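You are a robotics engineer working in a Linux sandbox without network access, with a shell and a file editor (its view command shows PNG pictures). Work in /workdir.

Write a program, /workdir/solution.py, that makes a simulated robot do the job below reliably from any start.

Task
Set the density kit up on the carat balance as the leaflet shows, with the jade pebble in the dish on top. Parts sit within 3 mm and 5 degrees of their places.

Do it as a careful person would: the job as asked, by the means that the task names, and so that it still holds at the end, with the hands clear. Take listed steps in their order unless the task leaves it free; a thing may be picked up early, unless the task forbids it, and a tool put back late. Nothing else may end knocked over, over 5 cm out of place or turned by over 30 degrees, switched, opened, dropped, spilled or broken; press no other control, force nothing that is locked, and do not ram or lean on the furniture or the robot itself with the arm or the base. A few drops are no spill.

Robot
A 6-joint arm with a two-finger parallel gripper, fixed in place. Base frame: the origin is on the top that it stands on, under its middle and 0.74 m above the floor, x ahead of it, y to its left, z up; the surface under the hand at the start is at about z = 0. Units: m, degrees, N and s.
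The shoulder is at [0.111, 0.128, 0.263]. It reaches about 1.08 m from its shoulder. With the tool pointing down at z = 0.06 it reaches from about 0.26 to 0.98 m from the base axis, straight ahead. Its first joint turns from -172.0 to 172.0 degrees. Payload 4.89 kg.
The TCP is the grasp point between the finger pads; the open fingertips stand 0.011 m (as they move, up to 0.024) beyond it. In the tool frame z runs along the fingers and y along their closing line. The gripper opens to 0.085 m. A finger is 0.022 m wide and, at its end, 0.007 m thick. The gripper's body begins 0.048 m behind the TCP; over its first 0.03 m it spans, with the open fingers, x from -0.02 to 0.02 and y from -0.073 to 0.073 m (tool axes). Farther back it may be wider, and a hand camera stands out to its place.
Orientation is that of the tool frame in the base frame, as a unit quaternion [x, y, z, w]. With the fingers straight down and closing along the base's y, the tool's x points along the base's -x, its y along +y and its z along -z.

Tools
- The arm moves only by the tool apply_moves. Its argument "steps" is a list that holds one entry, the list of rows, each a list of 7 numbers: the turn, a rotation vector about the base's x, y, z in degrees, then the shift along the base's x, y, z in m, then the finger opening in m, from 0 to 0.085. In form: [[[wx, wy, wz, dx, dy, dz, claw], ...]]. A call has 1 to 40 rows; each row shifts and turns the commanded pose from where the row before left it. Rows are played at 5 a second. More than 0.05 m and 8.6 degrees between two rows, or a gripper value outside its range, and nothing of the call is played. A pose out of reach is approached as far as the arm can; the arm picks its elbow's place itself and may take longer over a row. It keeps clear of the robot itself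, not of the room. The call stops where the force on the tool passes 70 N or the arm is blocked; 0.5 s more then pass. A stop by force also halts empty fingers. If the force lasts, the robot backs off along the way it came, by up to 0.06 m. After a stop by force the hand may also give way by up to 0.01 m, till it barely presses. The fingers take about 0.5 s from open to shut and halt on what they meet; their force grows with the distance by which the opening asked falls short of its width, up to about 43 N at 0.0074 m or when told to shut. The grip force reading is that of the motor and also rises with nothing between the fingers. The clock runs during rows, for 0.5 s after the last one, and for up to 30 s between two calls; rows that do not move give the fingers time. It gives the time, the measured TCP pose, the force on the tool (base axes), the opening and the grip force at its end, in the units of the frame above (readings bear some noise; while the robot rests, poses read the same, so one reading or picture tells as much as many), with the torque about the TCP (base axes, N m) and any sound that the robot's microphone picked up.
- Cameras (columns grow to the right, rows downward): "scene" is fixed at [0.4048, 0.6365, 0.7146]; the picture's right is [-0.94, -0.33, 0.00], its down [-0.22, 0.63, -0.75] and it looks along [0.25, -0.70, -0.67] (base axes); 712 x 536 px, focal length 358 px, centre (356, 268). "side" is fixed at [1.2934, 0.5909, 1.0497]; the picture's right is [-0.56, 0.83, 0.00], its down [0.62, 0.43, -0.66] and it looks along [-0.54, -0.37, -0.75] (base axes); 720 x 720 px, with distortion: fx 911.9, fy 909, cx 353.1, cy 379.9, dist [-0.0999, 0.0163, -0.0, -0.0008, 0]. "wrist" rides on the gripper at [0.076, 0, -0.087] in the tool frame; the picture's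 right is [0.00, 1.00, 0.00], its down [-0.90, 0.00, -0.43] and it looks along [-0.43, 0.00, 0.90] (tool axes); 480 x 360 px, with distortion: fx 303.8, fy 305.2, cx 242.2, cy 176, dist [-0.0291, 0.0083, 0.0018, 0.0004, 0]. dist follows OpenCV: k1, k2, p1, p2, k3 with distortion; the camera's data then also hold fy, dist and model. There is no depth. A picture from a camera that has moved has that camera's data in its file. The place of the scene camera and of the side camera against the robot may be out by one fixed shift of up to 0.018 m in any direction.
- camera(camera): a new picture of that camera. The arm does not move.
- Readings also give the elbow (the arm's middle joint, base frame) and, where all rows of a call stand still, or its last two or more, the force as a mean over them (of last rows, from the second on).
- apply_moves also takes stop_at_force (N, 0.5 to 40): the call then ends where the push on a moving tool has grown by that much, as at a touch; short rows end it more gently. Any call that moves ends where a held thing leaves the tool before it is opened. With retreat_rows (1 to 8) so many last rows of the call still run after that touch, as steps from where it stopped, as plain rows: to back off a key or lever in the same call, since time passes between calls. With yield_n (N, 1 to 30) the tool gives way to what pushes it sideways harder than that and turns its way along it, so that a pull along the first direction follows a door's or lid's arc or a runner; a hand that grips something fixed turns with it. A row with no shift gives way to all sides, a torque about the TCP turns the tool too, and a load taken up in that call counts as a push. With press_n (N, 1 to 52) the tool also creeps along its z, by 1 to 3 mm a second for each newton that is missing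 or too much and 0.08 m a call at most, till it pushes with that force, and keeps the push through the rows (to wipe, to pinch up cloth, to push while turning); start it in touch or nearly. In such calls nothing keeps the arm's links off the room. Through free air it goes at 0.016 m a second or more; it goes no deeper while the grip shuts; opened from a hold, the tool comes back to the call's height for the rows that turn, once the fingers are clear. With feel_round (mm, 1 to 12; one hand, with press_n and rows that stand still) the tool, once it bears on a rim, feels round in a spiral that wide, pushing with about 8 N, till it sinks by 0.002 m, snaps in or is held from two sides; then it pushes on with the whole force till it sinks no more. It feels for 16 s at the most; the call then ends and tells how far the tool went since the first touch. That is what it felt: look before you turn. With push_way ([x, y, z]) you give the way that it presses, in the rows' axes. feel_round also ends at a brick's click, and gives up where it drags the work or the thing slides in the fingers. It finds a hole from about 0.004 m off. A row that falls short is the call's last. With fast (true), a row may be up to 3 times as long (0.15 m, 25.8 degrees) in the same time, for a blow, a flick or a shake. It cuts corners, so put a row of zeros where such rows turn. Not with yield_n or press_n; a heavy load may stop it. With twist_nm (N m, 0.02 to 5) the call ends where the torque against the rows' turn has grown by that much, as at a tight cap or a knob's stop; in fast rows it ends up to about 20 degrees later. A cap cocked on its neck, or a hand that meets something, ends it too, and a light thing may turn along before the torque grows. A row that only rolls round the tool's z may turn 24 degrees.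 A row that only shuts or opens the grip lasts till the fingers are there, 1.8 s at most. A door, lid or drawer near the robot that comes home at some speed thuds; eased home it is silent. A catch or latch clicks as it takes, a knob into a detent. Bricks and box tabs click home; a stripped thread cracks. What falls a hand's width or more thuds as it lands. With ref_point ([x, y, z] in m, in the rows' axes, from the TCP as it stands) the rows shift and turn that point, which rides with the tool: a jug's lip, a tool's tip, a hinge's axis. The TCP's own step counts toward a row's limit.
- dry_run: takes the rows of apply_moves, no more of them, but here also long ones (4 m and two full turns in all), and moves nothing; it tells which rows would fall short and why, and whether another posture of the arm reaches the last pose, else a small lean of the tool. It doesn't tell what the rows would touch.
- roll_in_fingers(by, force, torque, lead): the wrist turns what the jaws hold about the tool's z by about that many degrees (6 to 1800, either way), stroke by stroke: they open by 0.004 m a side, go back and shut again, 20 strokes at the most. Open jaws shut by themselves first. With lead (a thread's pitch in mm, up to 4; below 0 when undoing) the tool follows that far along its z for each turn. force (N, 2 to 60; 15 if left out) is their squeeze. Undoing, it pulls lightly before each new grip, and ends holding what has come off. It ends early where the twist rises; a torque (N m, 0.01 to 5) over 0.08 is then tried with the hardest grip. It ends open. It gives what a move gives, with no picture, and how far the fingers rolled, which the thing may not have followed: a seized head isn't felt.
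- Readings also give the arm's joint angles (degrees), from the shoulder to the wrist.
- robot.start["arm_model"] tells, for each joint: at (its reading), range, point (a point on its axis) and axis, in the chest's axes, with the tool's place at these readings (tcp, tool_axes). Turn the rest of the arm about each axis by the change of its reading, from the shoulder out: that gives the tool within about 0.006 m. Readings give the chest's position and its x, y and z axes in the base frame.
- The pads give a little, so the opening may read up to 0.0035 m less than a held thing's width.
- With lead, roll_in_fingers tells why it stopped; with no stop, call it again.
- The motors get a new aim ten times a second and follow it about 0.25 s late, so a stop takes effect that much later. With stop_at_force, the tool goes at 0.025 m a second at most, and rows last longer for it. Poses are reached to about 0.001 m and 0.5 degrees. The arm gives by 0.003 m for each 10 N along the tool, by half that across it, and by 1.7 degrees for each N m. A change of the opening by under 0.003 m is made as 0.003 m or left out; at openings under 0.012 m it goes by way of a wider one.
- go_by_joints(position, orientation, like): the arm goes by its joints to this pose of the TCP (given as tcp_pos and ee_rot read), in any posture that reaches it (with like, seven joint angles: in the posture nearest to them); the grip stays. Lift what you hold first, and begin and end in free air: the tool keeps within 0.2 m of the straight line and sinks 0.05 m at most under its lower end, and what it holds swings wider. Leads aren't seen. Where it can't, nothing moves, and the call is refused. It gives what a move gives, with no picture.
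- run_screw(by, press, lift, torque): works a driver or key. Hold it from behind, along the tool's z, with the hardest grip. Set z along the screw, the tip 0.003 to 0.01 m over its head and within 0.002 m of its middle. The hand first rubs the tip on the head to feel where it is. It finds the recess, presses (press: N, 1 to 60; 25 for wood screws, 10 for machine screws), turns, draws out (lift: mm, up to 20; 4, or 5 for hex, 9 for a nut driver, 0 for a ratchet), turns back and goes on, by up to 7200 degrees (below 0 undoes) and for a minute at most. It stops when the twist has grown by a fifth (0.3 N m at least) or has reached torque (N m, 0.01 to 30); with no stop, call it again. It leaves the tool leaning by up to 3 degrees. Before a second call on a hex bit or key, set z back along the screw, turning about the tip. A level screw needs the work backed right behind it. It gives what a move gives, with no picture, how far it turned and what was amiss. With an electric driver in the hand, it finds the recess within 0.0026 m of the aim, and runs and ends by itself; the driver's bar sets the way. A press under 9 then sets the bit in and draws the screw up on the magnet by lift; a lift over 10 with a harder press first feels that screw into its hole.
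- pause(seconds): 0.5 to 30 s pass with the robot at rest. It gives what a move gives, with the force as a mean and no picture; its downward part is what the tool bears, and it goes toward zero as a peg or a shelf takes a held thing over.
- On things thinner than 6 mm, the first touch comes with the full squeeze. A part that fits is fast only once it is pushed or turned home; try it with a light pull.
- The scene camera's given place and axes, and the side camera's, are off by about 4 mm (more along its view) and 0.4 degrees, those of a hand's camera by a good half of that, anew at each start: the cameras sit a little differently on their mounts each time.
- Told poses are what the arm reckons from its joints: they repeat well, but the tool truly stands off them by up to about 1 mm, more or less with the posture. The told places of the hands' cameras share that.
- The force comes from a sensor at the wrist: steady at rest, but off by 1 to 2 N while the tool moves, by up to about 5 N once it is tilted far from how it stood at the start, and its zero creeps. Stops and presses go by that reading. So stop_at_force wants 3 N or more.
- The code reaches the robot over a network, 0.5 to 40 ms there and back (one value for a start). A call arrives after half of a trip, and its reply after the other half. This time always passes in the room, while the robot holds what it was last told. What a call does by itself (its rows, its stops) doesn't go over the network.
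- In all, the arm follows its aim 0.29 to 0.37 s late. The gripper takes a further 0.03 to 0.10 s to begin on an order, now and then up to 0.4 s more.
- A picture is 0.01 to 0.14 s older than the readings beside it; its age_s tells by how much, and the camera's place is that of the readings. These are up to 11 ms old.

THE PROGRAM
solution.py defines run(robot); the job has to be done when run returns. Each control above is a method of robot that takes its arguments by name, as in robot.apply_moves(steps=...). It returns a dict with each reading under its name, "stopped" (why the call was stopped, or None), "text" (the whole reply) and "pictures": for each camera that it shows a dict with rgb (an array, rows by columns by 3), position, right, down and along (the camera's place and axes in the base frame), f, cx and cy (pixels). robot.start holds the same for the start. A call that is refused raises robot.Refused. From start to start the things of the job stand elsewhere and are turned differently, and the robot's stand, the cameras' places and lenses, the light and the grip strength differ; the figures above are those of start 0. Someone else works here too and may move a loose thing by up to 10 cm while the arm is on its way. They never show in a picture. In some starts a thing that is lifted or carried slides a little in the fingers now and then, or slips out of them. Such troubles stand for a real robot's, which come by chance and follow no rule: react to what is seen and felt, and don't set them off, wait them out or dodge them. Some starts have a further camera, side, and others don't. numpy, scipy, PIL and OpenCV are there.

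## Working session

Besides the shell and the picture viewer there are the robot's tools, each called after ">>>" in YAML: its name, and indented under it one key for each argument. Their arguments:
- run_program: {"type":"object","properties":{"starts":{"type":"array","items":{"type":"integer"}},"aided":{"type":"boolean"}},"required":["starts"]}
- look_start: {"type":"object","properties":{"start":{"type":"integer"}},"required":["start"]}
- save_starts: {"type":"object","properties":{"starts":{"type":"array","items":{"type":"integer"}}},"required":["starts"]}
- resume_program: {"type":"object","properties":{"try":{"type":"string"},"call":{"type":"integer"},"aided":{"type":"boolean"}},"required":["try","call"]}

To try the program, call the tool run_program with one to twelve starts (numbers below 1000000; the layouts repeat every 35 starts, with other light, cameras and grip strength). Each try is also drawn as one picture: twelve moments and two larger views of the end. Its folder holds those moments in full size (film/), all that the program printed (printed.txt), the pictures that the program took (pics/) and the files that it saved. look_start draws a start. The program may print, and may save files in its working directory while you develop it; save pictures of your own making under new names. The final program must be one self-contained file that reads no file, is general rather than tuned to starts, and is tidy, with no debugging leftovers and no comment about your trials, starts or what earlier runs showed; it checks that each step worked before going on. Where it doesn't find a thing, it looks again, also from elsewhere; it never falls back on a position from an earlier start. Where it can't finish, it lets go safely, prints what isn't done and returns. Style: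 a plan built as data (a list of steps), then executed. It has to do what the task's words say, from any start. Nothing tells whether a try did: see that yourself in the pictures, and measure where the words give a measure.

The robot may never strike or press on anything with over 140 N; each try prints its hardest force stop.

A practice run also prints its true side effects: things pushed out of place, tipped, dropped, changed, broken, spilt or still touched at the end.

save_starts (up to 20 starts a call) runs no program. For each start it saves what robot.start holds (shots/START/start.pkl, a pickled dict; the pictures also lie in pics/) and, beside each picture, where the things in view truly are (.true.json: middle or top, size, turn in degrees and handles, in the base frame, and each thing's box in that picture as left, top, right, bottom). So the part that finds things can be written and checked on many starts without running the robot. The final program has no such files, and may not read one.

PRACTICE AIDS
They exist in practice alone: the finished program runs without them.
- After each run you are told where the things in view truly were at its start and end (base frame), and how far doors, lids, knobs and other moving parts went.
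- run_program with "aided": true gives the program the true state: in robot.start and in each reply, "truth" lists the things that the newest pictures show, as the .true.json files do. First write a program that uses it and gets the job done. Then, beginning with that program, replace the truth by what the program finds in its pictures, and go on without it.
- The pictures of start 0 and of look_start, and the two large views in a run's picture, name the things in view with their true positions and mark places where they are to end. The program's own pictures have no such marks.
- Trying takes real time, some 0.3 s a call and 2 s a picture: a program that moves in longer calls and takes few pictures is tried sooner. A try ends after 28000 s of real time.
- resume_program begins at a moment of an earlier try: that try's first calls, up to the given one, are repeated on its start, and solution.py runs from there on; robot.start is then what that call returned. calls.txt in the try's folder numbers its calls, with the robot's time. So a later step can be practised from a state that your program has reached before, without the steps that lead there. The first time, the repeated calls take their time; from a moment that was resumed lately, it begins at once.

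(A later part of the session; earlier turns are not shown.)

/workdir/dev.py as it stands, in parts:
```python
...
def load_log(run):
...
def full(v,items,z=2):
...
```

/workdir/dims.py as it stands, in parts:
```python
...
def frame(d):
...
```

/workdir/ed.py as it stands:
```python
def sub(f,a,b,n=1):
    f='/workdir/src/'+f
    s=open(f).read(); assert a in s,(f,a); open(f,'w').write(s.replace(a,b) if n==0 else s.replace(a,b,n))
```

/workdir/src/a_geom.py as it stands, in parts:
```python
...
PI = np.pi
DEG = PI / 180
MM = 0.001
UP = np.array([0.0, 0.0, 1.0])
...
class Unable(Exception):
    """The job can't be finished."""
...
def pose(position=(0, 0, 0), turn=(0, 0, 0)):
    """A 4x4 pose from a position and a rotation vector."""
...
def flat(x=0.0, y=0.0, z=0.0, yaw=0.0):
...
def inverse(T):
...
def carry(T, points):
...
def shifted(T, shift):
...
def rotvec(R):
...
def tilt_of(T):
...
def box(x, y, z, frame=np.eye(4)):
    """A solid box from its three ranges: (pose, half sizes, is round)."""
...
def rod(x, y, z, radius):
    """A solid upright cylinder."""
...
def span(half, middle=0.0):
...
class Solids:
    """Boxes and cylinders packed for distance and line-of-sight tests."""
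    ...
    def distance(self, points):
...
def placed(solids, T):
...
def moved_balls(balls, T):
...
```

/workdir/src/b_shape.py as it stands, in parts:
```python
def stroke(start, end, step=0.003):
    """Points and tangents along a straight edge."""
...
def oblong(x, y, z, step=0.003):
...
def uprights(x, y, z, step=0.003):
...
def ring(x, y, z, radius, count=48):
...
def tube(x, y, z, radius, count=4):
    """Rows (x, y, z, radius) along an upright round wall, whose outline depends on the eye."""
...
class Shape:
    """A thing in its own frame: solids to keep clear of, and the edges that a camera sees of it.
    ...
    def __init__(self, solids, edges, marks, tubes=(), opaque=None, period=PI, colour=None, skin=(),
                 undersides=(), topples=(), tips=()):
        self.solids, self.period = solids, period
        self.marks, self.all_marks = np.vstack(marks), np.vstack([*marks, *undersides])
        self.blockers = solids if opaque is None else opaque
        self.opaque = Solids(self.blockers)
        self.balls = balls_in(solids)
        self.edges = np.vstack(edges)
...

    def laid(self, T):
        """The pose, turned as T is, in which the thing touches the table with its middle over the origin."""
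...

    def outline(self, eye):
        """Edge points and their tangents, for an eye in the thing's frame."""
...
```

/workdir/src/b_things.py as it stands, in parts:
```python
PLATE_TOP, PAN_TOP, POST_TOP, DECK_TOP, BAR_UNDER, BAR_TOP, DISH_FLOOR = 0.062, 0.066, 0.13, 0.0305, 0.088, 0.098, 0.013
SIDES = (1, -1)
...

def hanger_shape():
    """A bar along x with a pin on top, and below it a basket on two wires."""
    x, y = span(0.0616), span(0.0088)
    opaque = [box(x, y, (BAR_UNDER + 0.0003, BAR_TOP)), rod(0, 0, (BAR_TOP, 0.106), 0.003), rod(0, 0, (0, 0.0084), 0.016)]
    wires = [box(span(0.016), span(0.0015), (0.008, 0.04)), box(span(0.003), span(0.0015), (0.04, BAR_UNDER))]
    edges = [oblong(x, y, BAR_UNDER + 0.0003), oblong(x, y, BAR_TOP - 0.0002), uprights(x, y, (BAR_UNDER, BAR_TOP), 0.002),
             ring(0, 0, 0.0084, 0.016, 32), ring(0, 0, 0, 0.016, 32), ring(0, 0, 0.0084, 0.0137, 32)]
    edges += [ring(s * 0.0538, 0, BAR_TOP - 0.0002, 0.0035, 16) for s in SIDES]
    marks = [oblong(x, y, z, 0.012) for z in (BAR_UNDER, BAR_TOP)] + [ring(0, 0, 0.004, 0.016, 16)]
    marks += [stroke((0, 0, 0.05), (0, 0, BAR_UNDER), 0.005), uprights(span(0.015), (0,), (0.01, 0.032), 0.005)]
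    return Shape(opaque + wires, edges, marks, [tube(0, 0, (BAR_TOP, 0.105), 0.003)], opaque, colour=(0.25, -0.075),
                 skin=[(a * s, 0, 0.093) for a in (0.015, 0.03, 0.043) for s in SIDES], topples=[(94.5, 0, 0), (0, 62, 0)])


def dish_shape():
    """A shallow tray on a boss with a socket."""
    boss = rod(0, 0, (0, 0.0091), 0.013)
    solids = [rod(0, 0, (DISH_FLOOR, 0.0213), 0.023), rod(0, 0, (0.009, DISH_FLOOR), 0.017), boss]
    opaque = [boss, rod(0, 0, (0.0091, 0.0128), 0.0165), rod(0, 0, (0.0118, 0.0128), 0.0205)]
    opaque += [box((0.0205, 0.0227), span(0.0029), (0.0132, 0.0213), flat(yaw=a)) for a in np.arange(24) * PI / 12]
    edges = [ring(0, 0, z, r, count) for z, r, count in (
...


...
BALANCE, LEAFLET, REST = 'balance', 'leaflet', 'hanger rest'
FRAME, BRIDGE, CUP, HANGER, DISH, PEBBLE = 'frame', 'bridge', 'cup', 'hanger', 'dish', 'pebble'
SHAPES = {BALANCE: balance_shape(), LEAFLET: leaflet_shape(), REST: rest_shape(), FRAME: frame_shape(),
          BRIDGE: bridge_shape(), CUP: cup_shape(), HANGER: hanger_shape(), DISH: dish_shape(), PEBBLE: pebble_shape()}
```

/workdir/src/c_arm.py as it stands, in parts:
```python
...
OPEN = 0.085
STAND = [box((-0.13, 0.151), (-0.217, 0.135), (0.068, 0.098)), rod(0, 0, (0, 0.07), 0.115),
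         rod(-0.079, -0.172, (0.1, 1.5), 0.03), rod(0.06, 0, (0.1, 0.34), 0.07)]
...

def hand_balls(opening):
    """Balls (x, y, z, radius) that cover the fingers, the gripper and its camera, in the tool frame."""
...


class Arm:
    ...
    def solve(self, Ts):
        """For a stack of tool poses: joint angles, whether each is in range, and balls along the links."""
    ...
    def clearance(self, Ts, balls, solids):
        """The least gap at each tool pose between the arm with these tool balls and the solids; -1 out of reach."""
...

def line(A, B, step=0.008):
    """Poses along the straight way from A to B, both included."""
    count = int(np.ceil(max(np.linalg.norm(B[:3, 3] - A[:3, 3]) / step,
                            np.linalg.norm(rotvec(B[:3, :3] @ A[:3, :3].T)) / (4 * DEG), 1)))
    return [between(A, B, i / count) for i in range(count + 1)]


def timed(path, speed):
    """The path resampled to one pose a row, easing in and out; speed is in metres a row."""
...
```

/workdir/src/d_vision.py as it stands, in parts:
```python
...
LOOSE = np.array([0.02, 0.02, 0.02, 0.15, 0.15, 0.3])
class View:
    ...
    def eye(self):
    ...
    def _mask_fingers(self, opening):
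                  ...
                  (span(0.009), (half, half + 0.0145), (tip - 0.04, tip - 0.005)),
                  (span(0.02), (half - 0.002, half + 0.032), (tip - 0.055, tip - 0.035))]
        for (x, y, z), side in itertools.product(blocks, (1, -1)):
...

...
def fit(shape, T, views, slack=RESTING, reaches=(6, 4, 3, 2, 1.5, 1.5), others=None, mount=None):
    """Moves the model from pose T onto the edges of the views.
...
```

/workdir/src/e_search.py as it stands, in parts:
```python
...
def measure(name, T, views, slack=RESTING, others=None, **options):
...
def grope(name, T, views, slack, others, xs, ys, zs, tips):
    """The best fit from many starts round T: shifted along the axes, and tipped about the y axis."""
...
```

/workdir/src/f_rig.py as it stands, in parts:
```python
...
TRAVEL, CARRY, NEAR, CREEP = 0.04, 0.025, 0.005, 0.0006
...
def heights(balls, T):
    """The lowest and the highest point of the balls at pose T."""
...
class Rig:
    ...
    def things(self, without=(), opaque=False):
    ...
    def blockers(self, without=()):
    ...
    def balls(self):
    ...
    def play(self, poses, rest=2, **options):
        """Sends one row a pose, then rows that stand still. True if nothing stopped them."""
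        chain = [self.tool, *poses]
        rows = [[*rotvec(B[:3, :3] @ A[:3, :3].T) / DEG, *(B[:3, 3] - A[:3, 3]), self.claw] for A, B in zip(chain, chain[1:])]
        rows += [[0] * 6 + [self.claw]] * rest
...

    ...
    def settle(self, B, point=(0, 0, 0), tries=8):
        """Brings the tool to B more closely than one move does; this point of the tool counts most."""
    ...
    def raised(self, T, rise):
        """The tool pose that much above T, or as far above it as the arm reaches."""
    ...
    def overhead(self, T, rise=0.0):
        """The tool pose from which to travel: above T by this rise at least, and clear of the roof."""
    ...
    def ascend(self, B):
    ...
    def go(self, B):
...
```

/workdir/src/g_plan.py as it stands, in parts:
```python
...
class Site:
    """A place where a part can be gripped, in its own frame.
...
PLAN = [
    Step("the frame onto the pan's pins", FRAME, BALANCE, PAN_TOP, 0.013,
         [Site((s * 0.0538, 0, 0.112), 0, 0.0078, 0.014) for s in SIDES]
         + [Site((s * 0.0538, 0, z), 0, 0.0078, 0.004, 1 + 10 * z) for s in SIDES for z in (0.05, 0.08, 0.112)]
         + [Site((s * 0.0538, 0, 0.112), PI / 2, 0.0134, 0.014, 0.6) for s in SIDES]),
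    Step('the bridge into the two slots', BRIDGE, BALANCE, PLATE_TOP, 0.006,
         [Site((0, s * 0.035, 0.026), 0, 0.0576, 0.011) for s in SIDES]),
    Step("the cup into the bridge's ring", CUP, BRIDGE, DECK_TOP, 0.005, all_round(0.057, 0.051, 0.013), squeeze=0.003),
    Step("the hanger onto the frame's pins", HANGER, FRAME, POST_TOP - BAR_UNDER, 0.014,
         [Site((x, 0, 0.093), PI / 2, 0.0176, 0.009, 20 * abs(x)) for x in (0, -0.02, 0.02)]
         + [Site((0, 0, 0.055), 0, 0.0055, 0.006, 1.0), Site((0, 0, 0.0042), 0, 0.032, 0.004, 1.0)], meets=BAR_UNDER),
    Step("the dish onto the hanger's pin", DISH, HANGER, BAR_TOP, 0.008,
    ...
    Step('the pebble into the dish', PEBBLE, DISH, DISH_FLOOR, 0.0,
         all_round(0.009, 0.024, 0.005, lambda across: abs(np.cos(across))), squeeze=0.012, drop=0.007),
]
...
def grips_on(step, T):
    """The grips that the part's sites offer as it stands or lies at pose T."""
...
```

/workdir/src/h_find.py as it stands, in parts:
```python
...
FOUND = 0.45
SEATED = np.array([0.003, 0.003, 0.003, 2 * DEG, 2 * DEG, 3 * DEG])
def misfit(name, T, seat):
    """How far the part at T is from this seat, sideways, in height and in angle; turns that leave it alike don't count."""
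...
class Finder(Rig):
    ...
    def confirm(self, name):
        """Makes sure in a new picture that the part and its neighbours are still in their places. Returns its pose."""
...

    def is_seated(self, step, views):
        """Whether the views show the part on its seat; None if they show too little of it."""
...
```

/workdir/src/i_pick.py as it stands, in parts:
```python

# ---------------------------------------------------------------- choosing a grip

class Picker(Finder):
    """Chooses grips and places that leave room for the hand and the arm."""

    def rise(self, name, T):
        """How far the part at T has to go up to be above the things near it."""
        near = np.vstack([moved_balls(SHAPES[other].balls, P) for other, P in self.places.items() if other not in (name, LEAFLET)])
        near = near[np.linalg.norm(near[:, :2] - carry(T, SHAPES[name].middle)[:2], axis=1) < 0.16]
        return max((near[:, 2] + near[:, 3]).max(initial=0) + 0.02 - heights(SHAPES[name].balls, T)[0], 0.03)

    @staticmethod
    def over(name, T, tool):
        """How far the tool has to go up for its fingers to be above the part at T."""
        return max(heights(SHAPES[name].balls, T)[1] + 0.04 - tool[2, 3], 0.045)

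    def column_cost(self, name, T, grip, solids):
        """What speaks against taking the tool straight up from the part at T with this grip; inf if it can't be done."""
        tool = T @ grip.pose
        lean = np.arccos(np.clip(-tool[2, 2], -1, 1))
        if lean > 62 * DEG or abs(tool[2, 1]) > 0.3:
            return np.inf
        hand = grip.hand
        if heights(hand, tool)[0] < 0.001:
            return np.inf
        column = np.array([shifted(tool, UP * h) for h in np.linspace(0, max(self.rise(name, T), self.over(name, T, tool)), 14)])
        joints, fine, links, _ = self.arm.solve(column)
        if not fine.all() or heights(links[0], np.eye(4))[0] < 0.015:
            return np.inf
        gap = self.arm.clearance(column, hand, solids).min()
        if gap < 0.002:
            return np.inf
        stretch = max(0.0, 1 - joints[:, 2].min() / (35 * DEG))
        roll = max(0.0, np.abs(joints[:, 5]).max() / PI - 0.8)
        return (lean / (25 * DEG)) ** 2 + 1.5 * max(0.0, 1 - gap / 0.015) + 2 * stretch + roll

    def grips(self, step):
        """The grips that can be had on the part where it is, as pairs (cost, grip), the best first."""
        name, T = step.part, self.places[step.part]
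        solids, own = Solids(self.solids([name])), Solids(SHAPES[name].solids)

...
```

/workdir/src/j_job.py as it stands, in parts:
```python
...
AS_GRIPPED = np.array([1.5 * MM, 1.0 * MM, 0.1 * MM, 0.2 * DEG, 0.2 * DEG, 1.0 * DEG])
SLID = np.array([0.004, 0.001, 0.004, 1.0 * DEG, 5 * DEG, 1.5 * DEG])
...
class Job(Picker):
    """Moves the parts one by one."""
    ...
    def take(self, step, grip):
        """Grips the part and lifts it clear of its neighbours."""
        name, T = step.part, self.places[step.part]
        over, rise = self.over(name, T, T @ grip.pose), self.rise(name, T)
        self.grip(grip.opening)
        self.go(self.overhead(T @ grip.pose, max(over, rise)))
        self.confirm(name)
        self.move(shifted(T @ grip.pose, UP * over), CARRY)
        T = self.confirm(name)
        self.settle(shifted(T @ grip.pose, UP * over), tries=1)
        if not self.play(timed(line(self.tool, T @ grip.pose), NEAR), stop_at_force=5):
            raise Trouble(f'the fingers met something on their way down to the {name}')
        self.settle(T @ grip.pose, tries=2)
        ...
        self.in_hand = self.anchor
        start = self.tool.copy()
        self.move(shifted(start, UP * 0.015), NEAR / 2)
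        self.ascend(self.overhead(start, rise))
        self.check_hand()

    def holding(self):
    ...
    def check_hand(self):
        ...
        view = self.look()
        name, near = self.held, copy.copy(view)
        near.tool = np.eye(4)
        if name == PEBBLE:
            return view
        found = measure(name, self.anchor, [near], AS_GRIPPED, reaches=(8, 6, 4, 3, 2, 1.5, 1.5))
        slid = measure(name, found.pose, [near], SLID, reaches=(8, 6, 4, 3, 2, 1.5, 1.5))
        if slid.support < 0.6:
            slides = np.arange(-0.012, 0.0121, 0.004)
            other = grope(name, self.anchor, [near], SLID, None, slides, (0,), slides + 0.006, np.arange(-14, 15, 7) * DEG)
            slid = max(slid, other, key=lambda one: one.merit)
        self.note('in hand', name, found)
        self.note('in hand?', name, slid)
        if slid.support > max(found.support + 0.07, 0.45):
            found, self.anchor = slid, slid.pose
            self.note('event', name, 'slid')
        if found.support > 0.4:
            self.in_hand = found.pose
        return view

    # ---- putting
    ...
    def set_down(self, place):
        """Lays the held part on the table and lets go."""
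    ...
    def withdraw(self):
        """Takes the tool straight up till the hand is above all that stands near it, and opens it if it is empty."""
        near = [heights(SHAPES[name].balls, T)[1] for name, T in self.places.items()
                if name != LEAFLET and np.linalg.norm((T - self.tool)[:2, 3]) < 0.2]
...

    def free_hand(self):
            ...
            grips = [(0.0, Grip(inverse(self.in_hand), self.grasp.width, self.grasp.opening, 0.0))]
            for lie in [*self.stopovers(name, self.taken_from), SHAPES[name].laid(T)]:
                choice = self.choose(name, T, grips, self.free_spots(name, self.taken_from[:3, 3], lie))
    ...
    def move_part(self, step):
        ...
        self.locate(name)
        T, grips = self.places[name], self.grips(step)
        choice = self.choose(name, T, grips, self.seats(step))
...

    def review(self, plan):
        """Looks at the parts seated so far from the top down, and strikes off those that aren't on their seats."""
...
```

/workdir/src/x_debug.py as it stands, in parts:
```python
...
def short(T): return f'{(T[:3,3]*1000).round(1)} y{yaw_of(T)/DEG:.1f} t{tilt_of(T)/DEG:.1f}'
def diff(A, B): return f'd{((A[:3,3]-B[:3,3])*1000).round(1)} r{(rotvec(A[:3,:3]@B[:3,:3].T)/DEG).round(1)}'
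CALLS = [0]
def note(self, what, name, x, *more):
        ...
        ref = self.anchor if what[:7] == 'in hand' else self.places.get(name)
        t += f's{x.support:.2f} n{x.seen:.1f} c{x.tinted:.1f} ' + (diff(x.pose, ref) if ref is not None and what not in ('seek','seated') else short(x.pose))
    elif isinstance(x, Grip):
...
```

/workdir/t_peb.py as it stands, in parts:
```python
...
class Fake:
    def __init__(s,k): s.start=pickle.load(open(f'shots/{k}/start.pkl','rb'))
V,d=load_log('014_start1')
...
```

View /workdir/v/a.png

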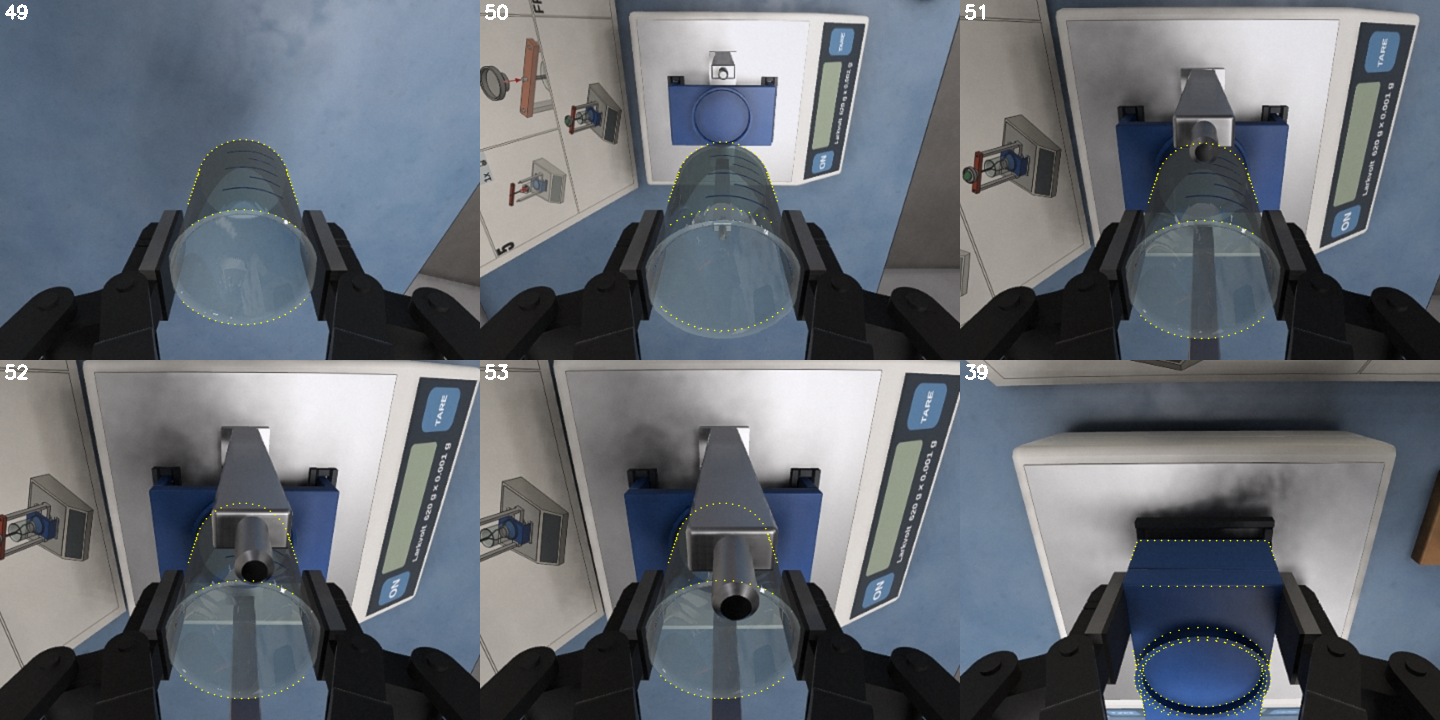

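```bash
cd /workdir && cat > e1.py <<'E'
from ed import sub
# hanger with wires
s=open('src/b_things.py').read()
a=s.index('def hanger_shape'); b=s.index('def dish_shape')
s=s[:a]+'''def hanger_shape():
    """A bar along x with a pin on top, and below it a basket on two wires."""
    x, y = span(0.0616), span(0.0088)
    opaque = [box(x, y, (BAR_UNDER + 0.0003, BAR_TOP)), rod(0, 0, (BAR_TOP, 0.106), 0.003), rod(0, 0, (0.0003, 0.0083), 0.0153)]
    wires = [box(span(half), span(0.0015), z) for half, z in (
        (0.016, (0, 0.033)), (0.012, (0.033, 0.039)), (0.008, (0.039, 0.046)), (0.003, (0.046, BAR_UNDER)))]
    edges = [oblong(x, y, BAR_UNDER + 0.0003), oblong(x, y, BAR_TOP - 0.0002), uprights(x, y, (BAR_UNDER, BAR_TOP), 0.002),
             ring(0, 0, 0.0083, 0.016, 32), ring(0, 0, 0.0003, 0.0153, 32), ring(0, 0, 0.0083, 0.0139, 32)]
    tubes = [tube(0, 0, (BAR_TOP, 0.105), 0.003), tube(0, 0, (0.002, 0.0083), 0.016, 3)]
    for s in SIDES:
        edges += [ring(s * 0.0538, 0, BAR_TOP - 0.0002, 0.0035, 16)]
        edges += [stroke((s * 0.0021 + off, 0, 0.0504), (s * 0.0152 + off, 0, 0.0297), 0.005) for off in span(0.001)]
        tubes += [tube(s * 0.0021, 0, (0.052, BAR_UNDER), 0.0008, 5), tube(s * 0.0152, 0, (0.009, 0.028), 0.0008)]
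    marks = [oblong(x, y, z, 0.012) for z in (BAR_UNDER, BAR_TOP)] + [ring(0, 0, 0.004, 0.016, 16)]
    marks += [stroke((0, 0, 0.05), (0, 0, BAR_UNDER), 0.005), uprights(span(0.015), (0,), (0.01, 0.032), 0.005)]
    return Shape(opaque + wires, edges, marks, tubes, opaque, colour=(0.25, -0.075),
                 skin=[(a * s, 0, 0.093) for a in (0.015, 0.03, 0.043) for s in SIDES], topples=[(94.5, 0, 0), (0, 62, 0)])


'''+s[b:]
open('src/b_things.py','w').write(s)
sub('g_plan.py',"+ [Site((0, 0, 0.055), 0, 0.0055, 0.006, 1.0), Site((0, 0, 0.0042), 0, 0.032, 0.004, 1.0)], meets=BAR_UNDER),",
 "+ [Site((0, 0, z), 0, 0.006, 0.006, cost) for z, cost in ((0.068, 1.0), (0.059, 1.5))]\n         + [Site((0, 0, 0.0042), 0, 0.032, 0.004, 2.0)], meets=BAR_UNDER),")
sub('g_plan.py',"CUP, BRIDGE, DECK_TOP, 0.005","CUP, BRIDGE, 0.031, 0.005")
sub('g_plan.py',"POST_TOP - BAR_UNDER, 0.014","0.0426, 0.014")
sub('g_plan.py',"drop=0.007","drop=0.008")
# finger links in the mask
sub('d_vision.py',"""                  (span(0.02), (half - 0.002, half + 0.032), (tip - 0.055, tip - 0.035))]""",
"""                  (span(0.02), (half - 0.002, half + 0.032), (tip - 0.055, tip - 0.035)),
                  (span(0.016), (half + 0.005, half + 0.052), (tip - 0.08, tip - 0.055))]""")
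# rows never longer than allowed
sub('f_rig.py',"""        chain = [self.tool, *poses]
""","""        chain = [self.tool]
        for T in poses:
            chain += line(chain[-1], T, 0.048, 8.4 * DEG)[1:]
""")
sub('c_arm.py',"def line(A, B, step=0.008):","def line(A, B, step=0.008, turn=4 * DEG):")
sub('c_arm.py',"np.linalg.norm(rotvec(B[:3, :3] @ A[:3, :3].T)) / (4 * DEG), 1)))","np.linalg.norm(rotvec(B[:3, :3] @ A[:3, :3].T)) / turn, 1)))")
# in-hand
sub('j_job.py',"""        name, near = self.held, copy.copy(view)
        near.tool = np.eye(4)
        if name == PEBBLE:
            return view
        found = measure(name, self.anchor, [near], AS_GRIPPED, reaches=(8, 6, 4, 3, 2, 1.5, 1.5))
        slid = measure(name, found.pose, [near], SLID, reaches=(8, 6, 4, 3, 2, 1.5, 1.5))
        if slid.support < 0.6:
            slides = np.arange(-0.012, 0.0121, 0.004)
            other = grope(name, self.anchor, [near], SLID, None, slides, (0,), slides + 0.006, np.arange(-14, 15, 7) * DEG)
            slid = max(slid, other, key=lambda one: one.merit)
        self.note('in hand', name, found)
        self.note('in hand?', name, slid)
        if slid.support > max(found.support + 0.07, 0.45):
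            found, self.anchor = slid, slid.pose
            self.note('event', name, 'slid')
        if found.support > 0.4:
            self.in_hand = found.pose
        return view
""","""        if self.held != PEBBLE:
            self.measure_in_hand(view)
        return view

    def measure_in_hand(self, view):
        \"\"\"The anchor is how the part was gripped. It moves only where the picture clearly shows that the part has slid.\"\"\"
        name, near = self.held, copy.copy(view)
        near.tool = np.eye(4)
        others = Solids(placed(self.things(opaque=True), inverse(view.tool)))
        found = measure(name, self.anchor, [near], AS_GRIPPED, others)
        self.note('in hand', name, found)
        if found.support < 0.76:
            slides = np.arange(-0.012, 0.0121, 0.004)
            slid = grope(name, self.anchor, [near], SLID, others, slides, (0,), slides + 0.002, np.arange(-12, 13, 6) * DEG)
            self.note('in hand?', name, slid)
            if slid.support > max(found.support + 0.12, 0.52) and slid.merit > found.merit:
                found, self.anchor = slid, slid.pose
                self.note('event', name, 'slid')
        if found.support > 0.4:
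            self.in_hand = found.pose
""")
E
python3 e1.py && cat > t_hand.py <<'E'
from dev import *
class Fake:
    def __init__(s,k): s.start=pickle.load(open(f'shots/{k}/start.pkl','rb'))
def diff(A, B): return f'd{((A[:3,3]-B[:3,3])*1000).round(1)} r{(rotvec(A[:3,:3]@B[:3,:3].T)/DEG).round(1)}'.replace('  ',' ').replace('[ ','[').replace(' ]',']')
for run in sys.argv[1:]:
    V,d=load_log(run); j=Job(Fake(1)); last=None; print(run)
    out=[]
    def note(what,name,x,*a):
        if what=='in hand': out.append(f' {x.support:.2f}'); note.a=j.anchor
        if what=='in hand?': note.s=x; out.append(f'/{x.support:.2f}')
        if what=='event': out.append(f'<{i} n{note.s.seen:.1f} {diff(note.s.pose,note.a)}>')
    j.note=note
    for i,v in enumerate(V):
        if v.held and v.held!=PEBBLE:
            if last!=v.held: j.anchor=v.in_hand; out.append(f'\n {i} {v.held}')
            j.held=v.held; j.places=v.places
            v._mask_fingers(v.width) 
            j.measure_in_hand(v)
        last=v.held
    print(''.join(out))
E
time python3 t_hand.py 014_start0 014_start1 014_start2 014_start13
```

```text
014_start0

 17 frame 0.86
 26 frame 0.91 0.81 0.78 0.84 0.86
 38 bridge 0.61/0.67 0.39/0.63<39 n0.4 d[0.9 0.2 1.5] r[-0.  2.7 0.1]> 0.62/0.61 0.64/0.64 0.64/0.65
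 50 cup 0.91 0.85 0.77 0.79 0.78
 62 hanger 0.71/0.84<62 n0.2 d[2.7 1.4 -1.3] r[-0.8 1.3 0.3]> 0.42/0.81<63 n0.2 d[-0.1 -0.  3.1] r[0. -0.1 0.]> 0.80 0.81 0.78 0.81 0.77
 76 dish 0.76/0.76 0.54/0.86<77 n0.3 d[-0. -0. -1.2] r[-0. -0.3 -0.]> 0.82 0.83 0.86
014_start1

 17 frame 0.91 0.62/0.85<18 n0.5 d[0.5 -0.1 4.9] r[0.4 0. -0.2]> 0.85 0.88 0.89
 29 bridge 0.60/0.71 0.60/0.69 0.61/0.66 0.60/0.68 0.65/0.67
 41 cup 0.90 0.89 0.73/0.77 0.76 0.78
 53 hanger 0.80 0.79 0.77 0.79 0.75/0.76
 65 dish 0.86 0.84 0.87 0.82 0.86
014_start2

 25 frame 0.90 0.83 0.82 0.84 0.82
 37 bridge 0.65/0.68 0.66/0.73 0.45/0.71<39 n0.4 d[2. 0.1 3.6] r[0.1 5.4 -0.3]> 0.71/0.70 0.69/0.67
 49 cup 0.90 0.44/0.87<50 n0.6 d[0.4 -0. -5.8] r[0.2 1.4 -0.]> 0.82 0.79 0.82
 61 hanger 0.75/0.85 0.74/0.80 0.78 0.77 0.71/0.83<65 n0.2 d[2. -0.1 -0.3] r[0.  1.6 -0.1]>
 73 dish 0.89 0.81 0.80 0.84 0.85
014_start13

 17 frame 0.92 0.84 0.85 0.88 0.86
 29 bridge 0.67/0.71 0.46/0.70<30 n0.5 d[1.6 0.3 2.1] r[0.  3.8 -0.4]> 0.44/0.74<31 n0.5 d[1.7 -0.  2.3] r[-0.1 3.5 0.2]> 0.70/0.70 0.69/0.70
 51 cup 0.89 0.85 0.85 0.84 0.84
 65 hanger 0.12/0.86<65 n0.5 d[-2.1 0.6 -9.3] r[-0.9 -1.1 -0.7]> 0.80 0.59/0.81<67 n0.5 d[-2.8 -0.4 5.3] r[1.4 -0.6 0.8]>
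 87 hanger 0.46/0.67<87 n0.2 d[7. -0.1 -1.4] r[0.2 4.2 0.3]> 0.65/0.67 0.65/0.66
 96 hanger 0.54/0.84<96 n0.5 d[-0.4 0.1 4.8] r[-0.1 2. -0.]> 0.26/0.95<97 n0.5 d[-3.9 0.2 -4.3] r[-0.2 -4.8 -0.1]> 0.94
 111 hanger 0.39/0.69<111 n0.2 d[6. -0.1 -2.5] r[-0.1 4.4 -0.]> 0.68/0.68 0.65/0.68
 128 hanger 0.43/0.69<128 n0.2 d[6.6 -0.2 -0.] r[-0.1 0. -0.5]> 0.65/0.67 0.65/0.66
 145 hanger 0.44/0.68<145 n0.3 d[4.9 0. -0.1] r[-0.1 0.6 0.3]> 0.49/0.66<146 n0.3 d[0.6 -0.  2.4] r[0.2 2.1 -0.7]> 0.63/0.65 0.65/0.65 0.62/0.67 0.65/0.67 0.62/0.67 0.66/0.70
real	1m49.716s
user	1m45.797s
sys	0m3.676s
```

```bash
cd /workdir && cat > t1.py <<'E'
from dev import *
ims=[]
for run,i,i0 in (('014_start0',62,62),('014_start0',64,62),('014_start2',65,61)):
    V,d=load_log(run); v=V[i]; A=V[i0].in_hand; near=copy.copy(v); near.tool=np.eye(4)
    a=measure(HANGER,A,[near],AS_GRIPPED); b=measure(HANGER,pose((0,0,-.001),(0,1.3*DEG,0))@A,[near],SLID)
    for f in (a,b):
        im=full(v,[(HANGER,v.tool@f.pose)],4)[0:1440,700:1220]
        cv2.putText(im,f'{i} {f.support:.2f}',(4,30),0,1,(255,255,255),2); ims.append(cv2.resize(im,None,fx=.6,fy=.6,interpolation=cv2.INTER_AREA))
cv2.imwrite('v/a.png',np.hstack(ims))
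E
python3 t1.py
```

```text
(no output)
```

View /workdir/v/a.png

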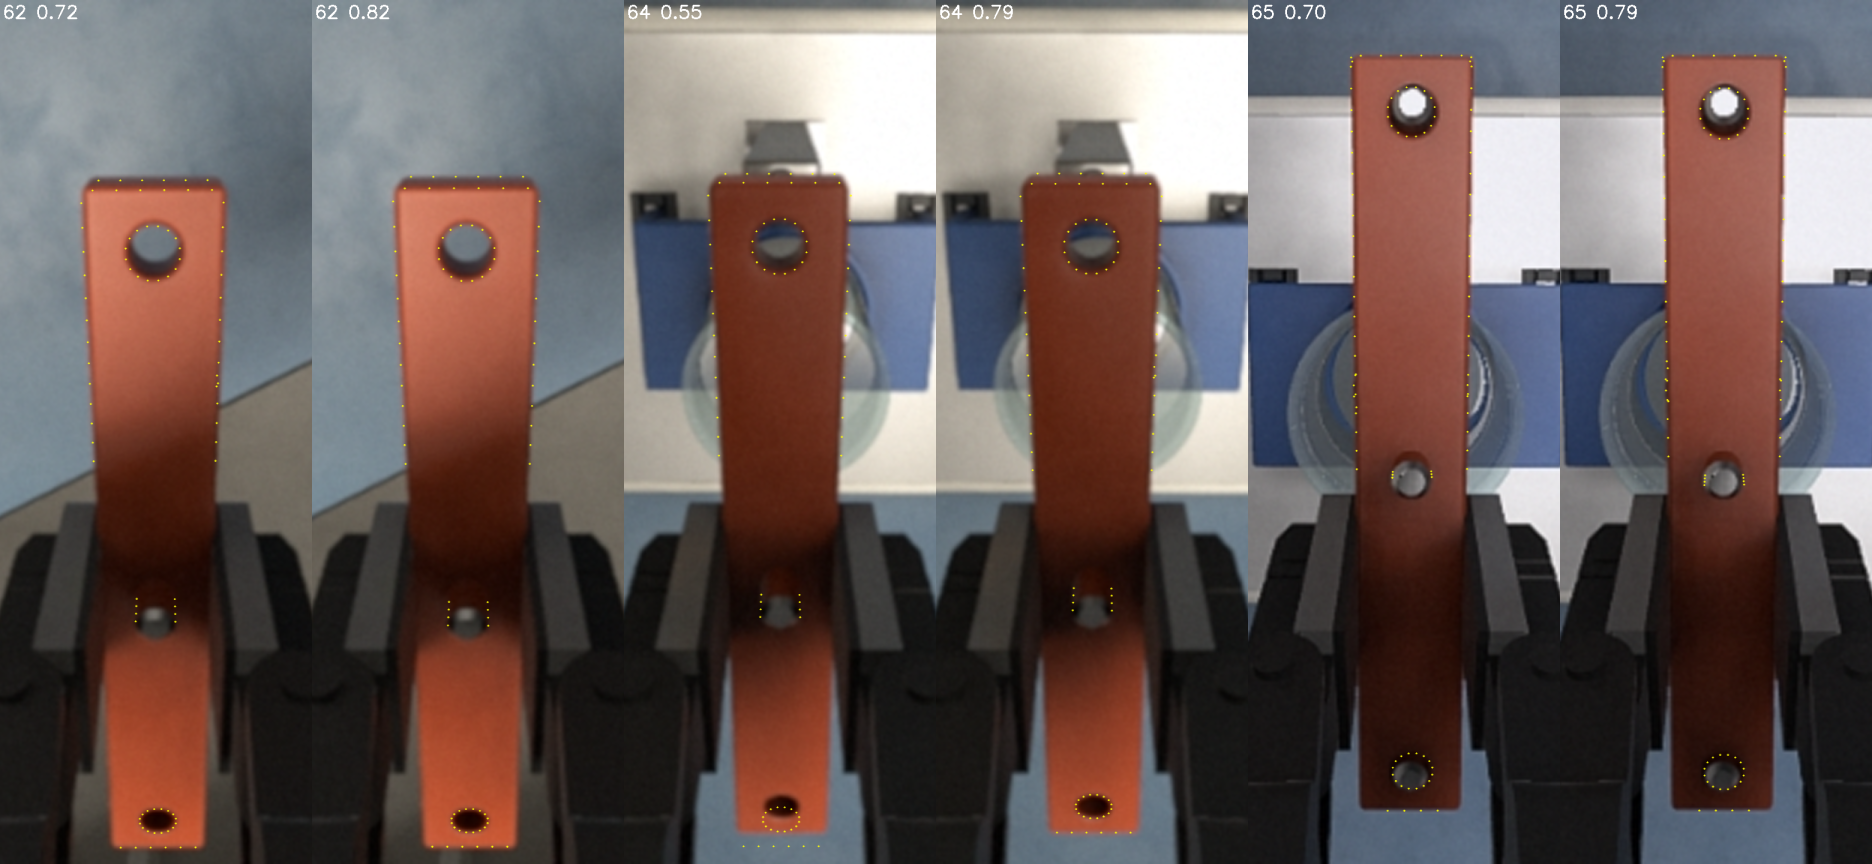

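```bash
cd /workdir && cat > t1.py <<'E'
from dev import *
src=open('src/b_things.py').read(); a=src.index('def hanger_shape'); b=src.index('def dish_shape'); body=src[a:b]
S=[]
for run,i,i0 in (('014_start0',62,62),('014_start1',53,53),('014_start1',55,53),('014_start2',61,61),('014_start2',63,61),('014_start2',65,61)):
    V,d=load_log(run); v=V[i]; near=copy.copy(v); near.tool=np.eye(4); S.append((near,V[i0].in_hand))
far=[(V[a:b],V[b].places[HANGER]) for V in [load_log('014_start13')[0]] for a,b in ((59,63),(68,72),(81,85))]
for L,W,R in ((.0616,.0088,.0035),(.0616,.009,.0035),(.0618,.009,.0035),(.0618,.009,.0036),(.0618,.0091,.0036),(.062,.009,.0037)):
    exec(body.replace('0.0616',str(L)).replace('0.0088',str(W)).replace('0.0035',str(R))); sh=hanger_shape()
    o=[]
    for near,A in S:
        f=fit(sh,A,[near],AS_GRIPPED); g=fit(sh,f.pose,[near],SLID); o.append(f'{f.support:.2f}/{g.support:.2f}')
    print(L,W,R,*o,[round(fit(sh,T,v,LOOSE).support,2) for v,T in far])
E
python3 t1.py
```

```text
0.0616 0.0088 0.0035 0.72/0.83 0.79/0.89 0.77/0.81 0.75/0.81 0.78/0.83 0.70/0.78 [np.float64(0.81), np.float64(0.79), np.float64(0.79)]
0.0616 0.009 0.0035 0.81/0.82 0.85/0.86 0.78/0.79 0.86/0.88 0.84/0.84 0.78/0.81 [np.float64(0.81), np.float64(0.79), np.float64(0.79)]
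0.0618 0.009 0.0035 0.79/0.81 0.83/0.86 0.79/0.80 0.83/0.84 0.81/0.81 0.78/0.81 [np.float64(0.81), np.float64(0.79), np.float64(0.79)]
0.0618 0.009 0.0036 0.77/0.80 0.82/0.85 0.78/0.81 0.85/0.88 0.83/0.84 0.80/0.83 [np.float64(0.81), np.float64(0.79), np.float64(0.79)]
0.0618 0.0091 0.0036 0.75/0.79 0.80/0.83 0.73/0.78 0.86/0.88 0.81/0.82 0.76/0.79 [np.float64(0.81), np.float64(0.79), np.float64(0.79)]
0.062 0.009 0.0037 0.73/0.77 0.77/0.82 0.73/0.79 0.87/0.91 0.79/0.85 0.78/0.83 [np.float64(0.81), np.float64(0.78), np.float64(0.79)]
```

```bash
cd /workdir && cat > e2.py <<'E'
from ed import sub
sub('b_things.py',"x, y = span(0.0616), span(0.0088)","x, y = span(0.0616), span(0.009)")
sub('g_plan.py',"PI / 2, 0.0176, 0.009","PI / 2, 0.018, 0.009")
open('src/i_pick.py','w').write('''

# ---------------------------------------------------------------- choosing a grip

def backed(tool):
    """The tool pose drawn back along the fingers."""
    return tool @ pose((0, 0, -0.04))


def way_in(name, T, tool):
    """Tool poses from above the part at T down to this one; the last stretch runs along the fingers."""
    back = backed(tool)
    top = shifted(back, UP * max(heights(SHAPES[name].balls, T)[1] + 0.04 - back[2, 3], 0.005))
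    return line(top, back) + line(back, tool)[1:]


def stopovers(name, T):
    """The ways to lay the part down that bring it nearer to upright than it is at T, the nearest first."""
    shape = SHAPES[name]
    return sorted((lie for lie in shape.lies + shape.tips if tilt_of(lie) < tilt_of(T) - 15 * DEG), key=tilt_of)


def as_it_lies(name, T):
    return SHAPES[name].laid(T) if tilt_of(T) > 15 * DEG else np.eye(4)


class Picker(Finder):
    """Chooses grips and places that leave room for the hand and the arm."""

    def rise(self, name, T):
        """How far the part at T has to go up to be above the things near it."""
        near = np.vstack([moved_balls(SHAPES[other].balls, P) for other, P in self.places.items() if other not in (name, LEAFLET)])
        near = near[np.linalg.norm(near[:, :2] - carry(T, SHAPES[name].middle)[:2], axis=1) < 0.16]
        return max((near[:, 2] + near[:, 3]).max(initial=0) + 0.02 - heights(SHAPES[name].balls, T)[0], 0.03)

    def grip_cost(self, name, T, grip, solids):
        """What speaks against this grip on the part at T, on the way in and straight up with it; inf if it can't be had."""
        tool = T @ grip.pose
        lean = np.arccos(np.clip(-tool[2, 2], -1, 1))
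        if lean > 66 * DEG or abs(tool[2, 1]) > 0.3 or heights(grip.hand, tool)[0] < 0.001:
            return np.inf
        way, rise = way_in(name, T, tool)[::-2], UP * self.rise(name, T)
        poses = way + line(tool, shifted(tool, rise), 0.015) + line(way[-1], shifted(backed(tool), 0.5 * rise), 0.015)
        joints, fine, links, _ = self.arm.solve(np.array(poses))
        if not fine.all() or heights(links[0], np.eye(4))[0] < 0.015:
            return np.inf
        hand = np.vstack([moved_balls(hand_balls(grip.opening), inverse(T) @ step) for step in way])
        gap = self.arm.clearance(poses, grip.hand, solids).min()
        if min(gap, SHAPES[name].gap(hand)) < 0.0015:
            return np.inf
        stretch = max(0.0, 1 - joints[:, 2].min() / (35 * DEG))
        roll = max(0.0, np.abs(joints[:, 5]).max() / PI - 0.8)
        return (lean / (25 * DEG)) ** 2 + 1.5 * max(0.0, 1 - gap / 0.015) + 2 * stretch + roll

    def grips(self, step, T):
        """The grips that can be had on the part at T, as pairs (cost, grip), the best first."""
        name, solids = step.part, Solids(self.solids([step.part]))
        picks = [(grip.cost + self.grip_cost(name, T, grip, solids), grip) for grip in grips_on(step, T)
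                 if SHAPES[name].gap(moved_balls(hand_balls(grip.width + 0.004), grip.pose)) > -0.0015]
        return sorted((pair for pair in picks if np.isfinite(pair[0])), key=lambda pair: pair[0])

    def choose(self, name, T, grips, targets):
        """The best of the grips on the part at T that also serves at one of the targets, with that target; else None."""
        solids = Solids(self.solids([name]))
        best, choice = np.inf, None
        for cost, grip in grips:
            twist = flat(yaw=0 if SHAPES[name].period else -np.arctan2(grip.pose[1, 1], grip.pose[0, 1]))
            rolls = self.arm.solve(np.array([T] + [target @ twist for target in targets]) @ grip.pose)[0][:, 5]
            for target, roll in zip(targets, rolls[1:]):
                total = cost + 0.1 * abs(roll - rolls[0])
                total += self.grip_cost(name, target @ twist, grip, solids) if total < best else 0
                if total < best:
                    best, choice = total, (grip, target @ twist)
        return choice

    def seats(self, step):
        """The poses in which the part may be let go over its seat."""
        turns = np.arange(0, 2 * PI - 1e-6, SHAPES[step.part].period or 15 * DEG)
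        return [self.places[step.onto] @ flat(z=step.height + step.drop, yaw=turn) for turn in turns]

    def free_spots(self, name, near, lie):
        """Poses in which to set a part down, lying as given: clear of the rest, in easy reach and near this point."""
        grid = np.array([(u, v, 0.02) for u in np.arange(-0.42, 0.43, 0.03) for v in np.arange(-0.12, 0.16, 0.03)])
        grid = carry(self.bench, grid)
        plate, half, _ = STAND[0]
        room = Solids([(plate, half + 0.1 * UP, False)] + self.things([name])).distance(grid)
        strain = np.maximum(np.abs(np.linalg.norm(grid[:, :2], axis=1) - 0.57) - 0.2, 0)
        worth = np.minimum(room, 0.11) - 0.05 * np.linalg.norm((grid - near)[:, :2], axis=1) - 0.3 * strain
        need = np.linalg.norm(carry(lie, SHAPES[name].edges[:, :3])[:, :2], axis=1).max() + 0.015
        spots = []
        for index in np.argsort(-worth):
            if room[index] > max(need, 0.06) and len(spots) < 5 and all(np.linalg.norm(grid[index] - s) > 0.08 for s in spots):
                spots.append(grid[index])
        lies = [lie] if tilt_of(lie) < 0.01 else [lie, SHAPES[name].laid(lie @ flat(yaw=PI))]
        return [flat(*spot[:2], 0, turn) @ one for spot in spots for one in lies for turn in np.arange(12) * PI / 6]

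    def next_move(self, step, T, ahead=True):
        """The grip for the part at T, the pose to take it to, and whether that is its seat; None if no grip serves.

        A stop on the table is chosen, looking one move ahead, so that the part can be brought on from there.
        """
        name, grips = step.part, self.grips(step, T)
        choice = self.choose(name, T, grips, self.seats(step))
        if choice:
            return *choice, True
        for lie in stopovers(name, T) + [as_it_lies(name, T)] * ahead:
            spots, choices = self.free_spots(name, T[:3, 3], lie), []
            while len(choices) < 8 and (choice := self.choose(name, T, grips, spots)):
                if not ahead or self.next_move(step, choice[1], ahead=False):
                    return *choice, False
                choices.append(choice)
                spots = [spot for spot in spots if not np.allclose(spot[:3, 2:], choice[1][:3, 2:])]
            if choices:
                return *choices[0], False
        return None
''')
sub('b_shape.py',"        self.opaque = Solids(self.blockers)\n","        self.opaque, self.body = Solids(self.blockers), Solids(solids)\n")
sub('b_shape.py',"    def outline(self, eye):",'''    def gap(self, balls):
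        """The least distance from these balls, given in the thing's frame."""
        return (self.body.distance(balls[:, :3]) - balls[:, 3]).min()

    def outline(self, eye):''')
sub('c_arm.py',"def hand_balls(opening):","@functools.lru_cache(maxsize=64)\ndef hand_balls(opening):")
sub('j_job.py',"""        over, rise = self.over(name, T, T @ grip.pose), self.rise(name, T)
        self.grip(grip.opening)
        self.go(self.overhead(T @ grip.pose, max(over, rise)))
        self.confirm(name)
        self.move(shifted(T @ grip.pose, UP * over), CARRY)
        T = self.confirm(name)
        self.settle(shifted(T @ grip.pose, UP * over), tries=1)
        if not self.play(timed(line(self.tool, T @ grip.pose), NEAR), stop_at_force=5):
""","""        way, rise = way_in(name, T, T @ grip.pose), self.rise(name, T)
        self.grip(grip.opening)
        self.go(self.overhead(way[0], rise - (way[0] - way[-1])[2, 3]))
        self.confirm(name)
        self.move(way[0], CARRY)
        T = self.confirm(name)
        way = way_in(name, T, T @ grip.pose)
        self.settle(way[0], tries=1)
        if not self.play(timed(way, NEAR), stop_at_force=5):
""")
sub('j_job.py',"""        start = self.tool.copy()
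        self.move(shifted(start, UP * 0.02), NEAR / 2)
        self.ascend(self.raised(start, self.over(name, T, start) + 0.01))
        self.grip(OPEN)
""","""        way = way_in(name, T, self.tool)
        self.move(backed(self.tool), NEAR * 0.7)
        self.ascend(self.raised(self.tool, (way[0] - self.tool)[2, 3] + 0.01))
        self.grip(OPEN)
""")
sub('j_job.py',"""        \"\"\"Takes the tool straight up till the hand is above all that stands near it, and opens it if it is empty.\"\"\"
""","""        \"\"\"Takes the tool up till the hand is above all that stands near it, and opens it if it is empty.\"\"\"
        ends, solids = (backed(self.tool), shifted(self.tool, UP * 0.04)), Solids(self.solids())
        back, up = (self.arm.clearance(line(self.tool, B)[1:], self.balls(), solids).min() for B in ends)
        if not self.held and back > up + MM and up < 0.01:
            self.move(ends[0])
""")
sub('j_job.py',"[*self.stopovers(name, self.taken_from), SHAPES[name].laid(T)]","[*stopovers(name, self.taken_from), as_it_lies(name, self.taken_from), as_it_lies(name, T)]")
s=open('src/j_job.py').read(); a=s.index("        T, grips = self.places[name], self.grips(step)"); b=s.index("    def review")
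s=s[:a]+'''        if self.on_seat(step, self.places[name]):
            return True
        move = self.next_move(step, self.places[name])
        if move is None:
            raise Unable(f'there is no room to grip the {name}')
        grip, target, is_seat = move
        self.note('chosen' if is_seat else 'event', name, grip, '' if is_seat else f'regrasp {tilt_of(target) / DEG:.0f}')
        self.take(step, grip)
        if is_seat:
            self.seat(step, target)
        else:
            self.set_down(target)
        return is_seat

'''+s[b:]
open('src/j_job.py','w').write(s)
s=open('src/h_find.py').read(); a=s.index("    def is_seated")
s=s[:a]+'''    def on_seat(self, step, T):
        sideways, height, angle = misfit(step.part, T, self.places[step.onto] @ flat(z=step.height))
        if step.part == PEBBLE:
            return sideways < 0.012 and height < 0.005
        return sideways < 0.0026 and height < 0.0025 and angle < 4 * DEG

    def is_seated(self, step, views):
        """Whether the views show the part on its seat; None if they show too little of it."""
        name = step.part
        found = measure(name, self.places[name], views, SEATED, self.blockers([name]))
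        self.note('seated', name, found, (misfit(name, found.pose, self.places[step.onto] @ flat(z=step.height)) / np.array([MM, MM, DEG])).round(1))
        if found.merit < FOUND:
            return None if found.seen < 0.3 else False
        self.places[name] = found.pose
        return self.on_seat(step, found.pose)
'''
open('src/h_find.py','w').write(s)
E
python3 e2.py && cat > t_pick.py <<'E'
from dev import *
class Fake:
    def __init__(s,k): s.start=pickle.load(open(f'shots/{k}/start.pkl','rb'))
def plan(j,step,n=4):
    t0=time.time(); name=step.part; T=j.places[name]; o=f'{name} tilt {tilt_of(T)/DEG:.0f}'
    for _ in range(n):
        m=j.next_move(step,T)
        if m is None: o+=' NONE'; break
        g,P,seat=m
        o+=f' |w{g.width} z{g.pose[2,3]:.3f} lean {np.arccos(-(T@g.pose)[2,2])/DEG:.0f}>{np.arccos(-(P@g.pose)[2,2])/DEG:.0f} '+('seat' if seat else f't{tilt_of(P)/DEG:.0f} {P[:2,3].round(2)}')
        if seat: break
        T=P
        if name==DISH and abs(tilt_of(P)/DEG-75)<1: T=flat(*P[:2,3])
    print(o,f'{time.time()-t0:.1f}s',flush=True)
if __name__=='__main__':
    V,d=load_log('014_start13'); j=Job(Fake(13)); j.places=dict(V[62].places); j.bench=j.places[BALANCE]; j.seated=[FRAME,BRIDGE,CUP]
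    plan(j,PLAN[3])
    V,d=load_log('014_start1'); j=Job(Fake(1)); base=dict(V[74].places); j.bench=base[BALANCE]; j.places=base; j.seated=[s.part for s in PLAN[:5]]
    plan(j,PLAN[5])
    for k,step in enumerate(PLAN):
        for lie in SHAPES[step.part].lies:
            for yaw in (0.3,1.9):
                j.places={n:T for n,T in base.items() if n in (BALANCE,LEAFLET,REST,*[s.part for s in PLAN[:k]])}
                j.seated=[s.part for s in PLAN[:k]]
                j.places[step.part]=flat(.38,.08,0,yaw)@lie
                plan(j,step)
E
python3 t_pick.py
```

```text
hanger tilt 94 |w0.006 z0.064 lean 15>15 t94 [ 0.85 -0.09] |w0.006 z0.072 lean 30>64 t0 [ 0.81 -0.06] |w0.018 z0.109 lean 0>0 seat 12.7s
pebble tilt 0 |w0.024 z0.028 lean 15>14 seat 8.5s
frame tilt 0 |w0.0078 z0.123 lean 0>0 seat 2.1s
frame tilt 0 |w0.0078 z0.123 lean 0>0 seat 1.6s
frame tilt 93 |w0.0078 z0.059 lean 45>48 seat 1.6s
frame tilt 93 |w0.0078 z0.059 lean 45>48 seat 1.4s
bridge tilt 0 |w0.0576 z0.035 lean 0>0 seat 0.5s
bridge tilt 0 |w0.0576 z0.035 lean 0>0 seat 0.4s
bridge tilt 180 NONE 0.0s
bridge tilt 180 NONE 0.0s
bridge tilt 90 |w0.0576 z0.032 lean 45>45 seat 0.4s
bridge tilt 90 |w0.0576 z0.032 lean 45>45 seat 0.4s
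bridge tilt 90 NONE 0.0s
bridge tilt 90 NONE 0.0s
cup tilt 0 |w0.051 z0.065 lean 0>1 seat 2.9s
cup tilt 0 |w0.051 z0.065 lean 0>1 seat 2.9s
hanger tilt 0 |w0.018 z0.109 lean 0>0 seat 0.7s
hanger tilt 0 |w0.018 z0.109 lean 0>0 seat 0.9s
hanger tilt 94 |w0.006 z0.072 lean 30>64 t0 [0.42 0.02] |w0.018 z0.109 lean 0>0 seat 4.0s
hanger tilt 94 |w0.006 z0.076 lean 45>50 t0 [0.81 0.03] |w0.018 z0.109 lean 0>0 seat 7.3s
hanger tilt 62 |w0.018 z0.105 lean 30>32 seat 1.1s
hanger tilt 62 |w0.018 z0.105 lean 30>32 seat 1.3s
dish tilt 0 |w0.0458 z0.030 lean 0>0 seat 3.0s
dish tilt 0 |w0.0458 z0.030 lean 0>0 seat 2.8s
dish tilt 180 |w0.026 z-0.013 lean 60>45 t75 [0.87 0.07] |w0.0458 z0.030 lean 0>0 seat 22.4s
dish tilt 180 |w0.026 z-0.013 lean 60>45 t75 [0.87 0.07] |w0.0458 z0.030 lean 0>0 seat 20.6s
dish tilt 53 |w0.0458 z0.028 lean 30>23 seat 1.6s
dish tilt 53 |w0.0458 z0.028 lean 30>23 seat 1.8s
pebble tilt 0 |w0.024 z0.028 lean 0>1 seat 8.7s
pebble tilt 0 |w0.024 z0.028 lean 0>1 seat 11.1s
```

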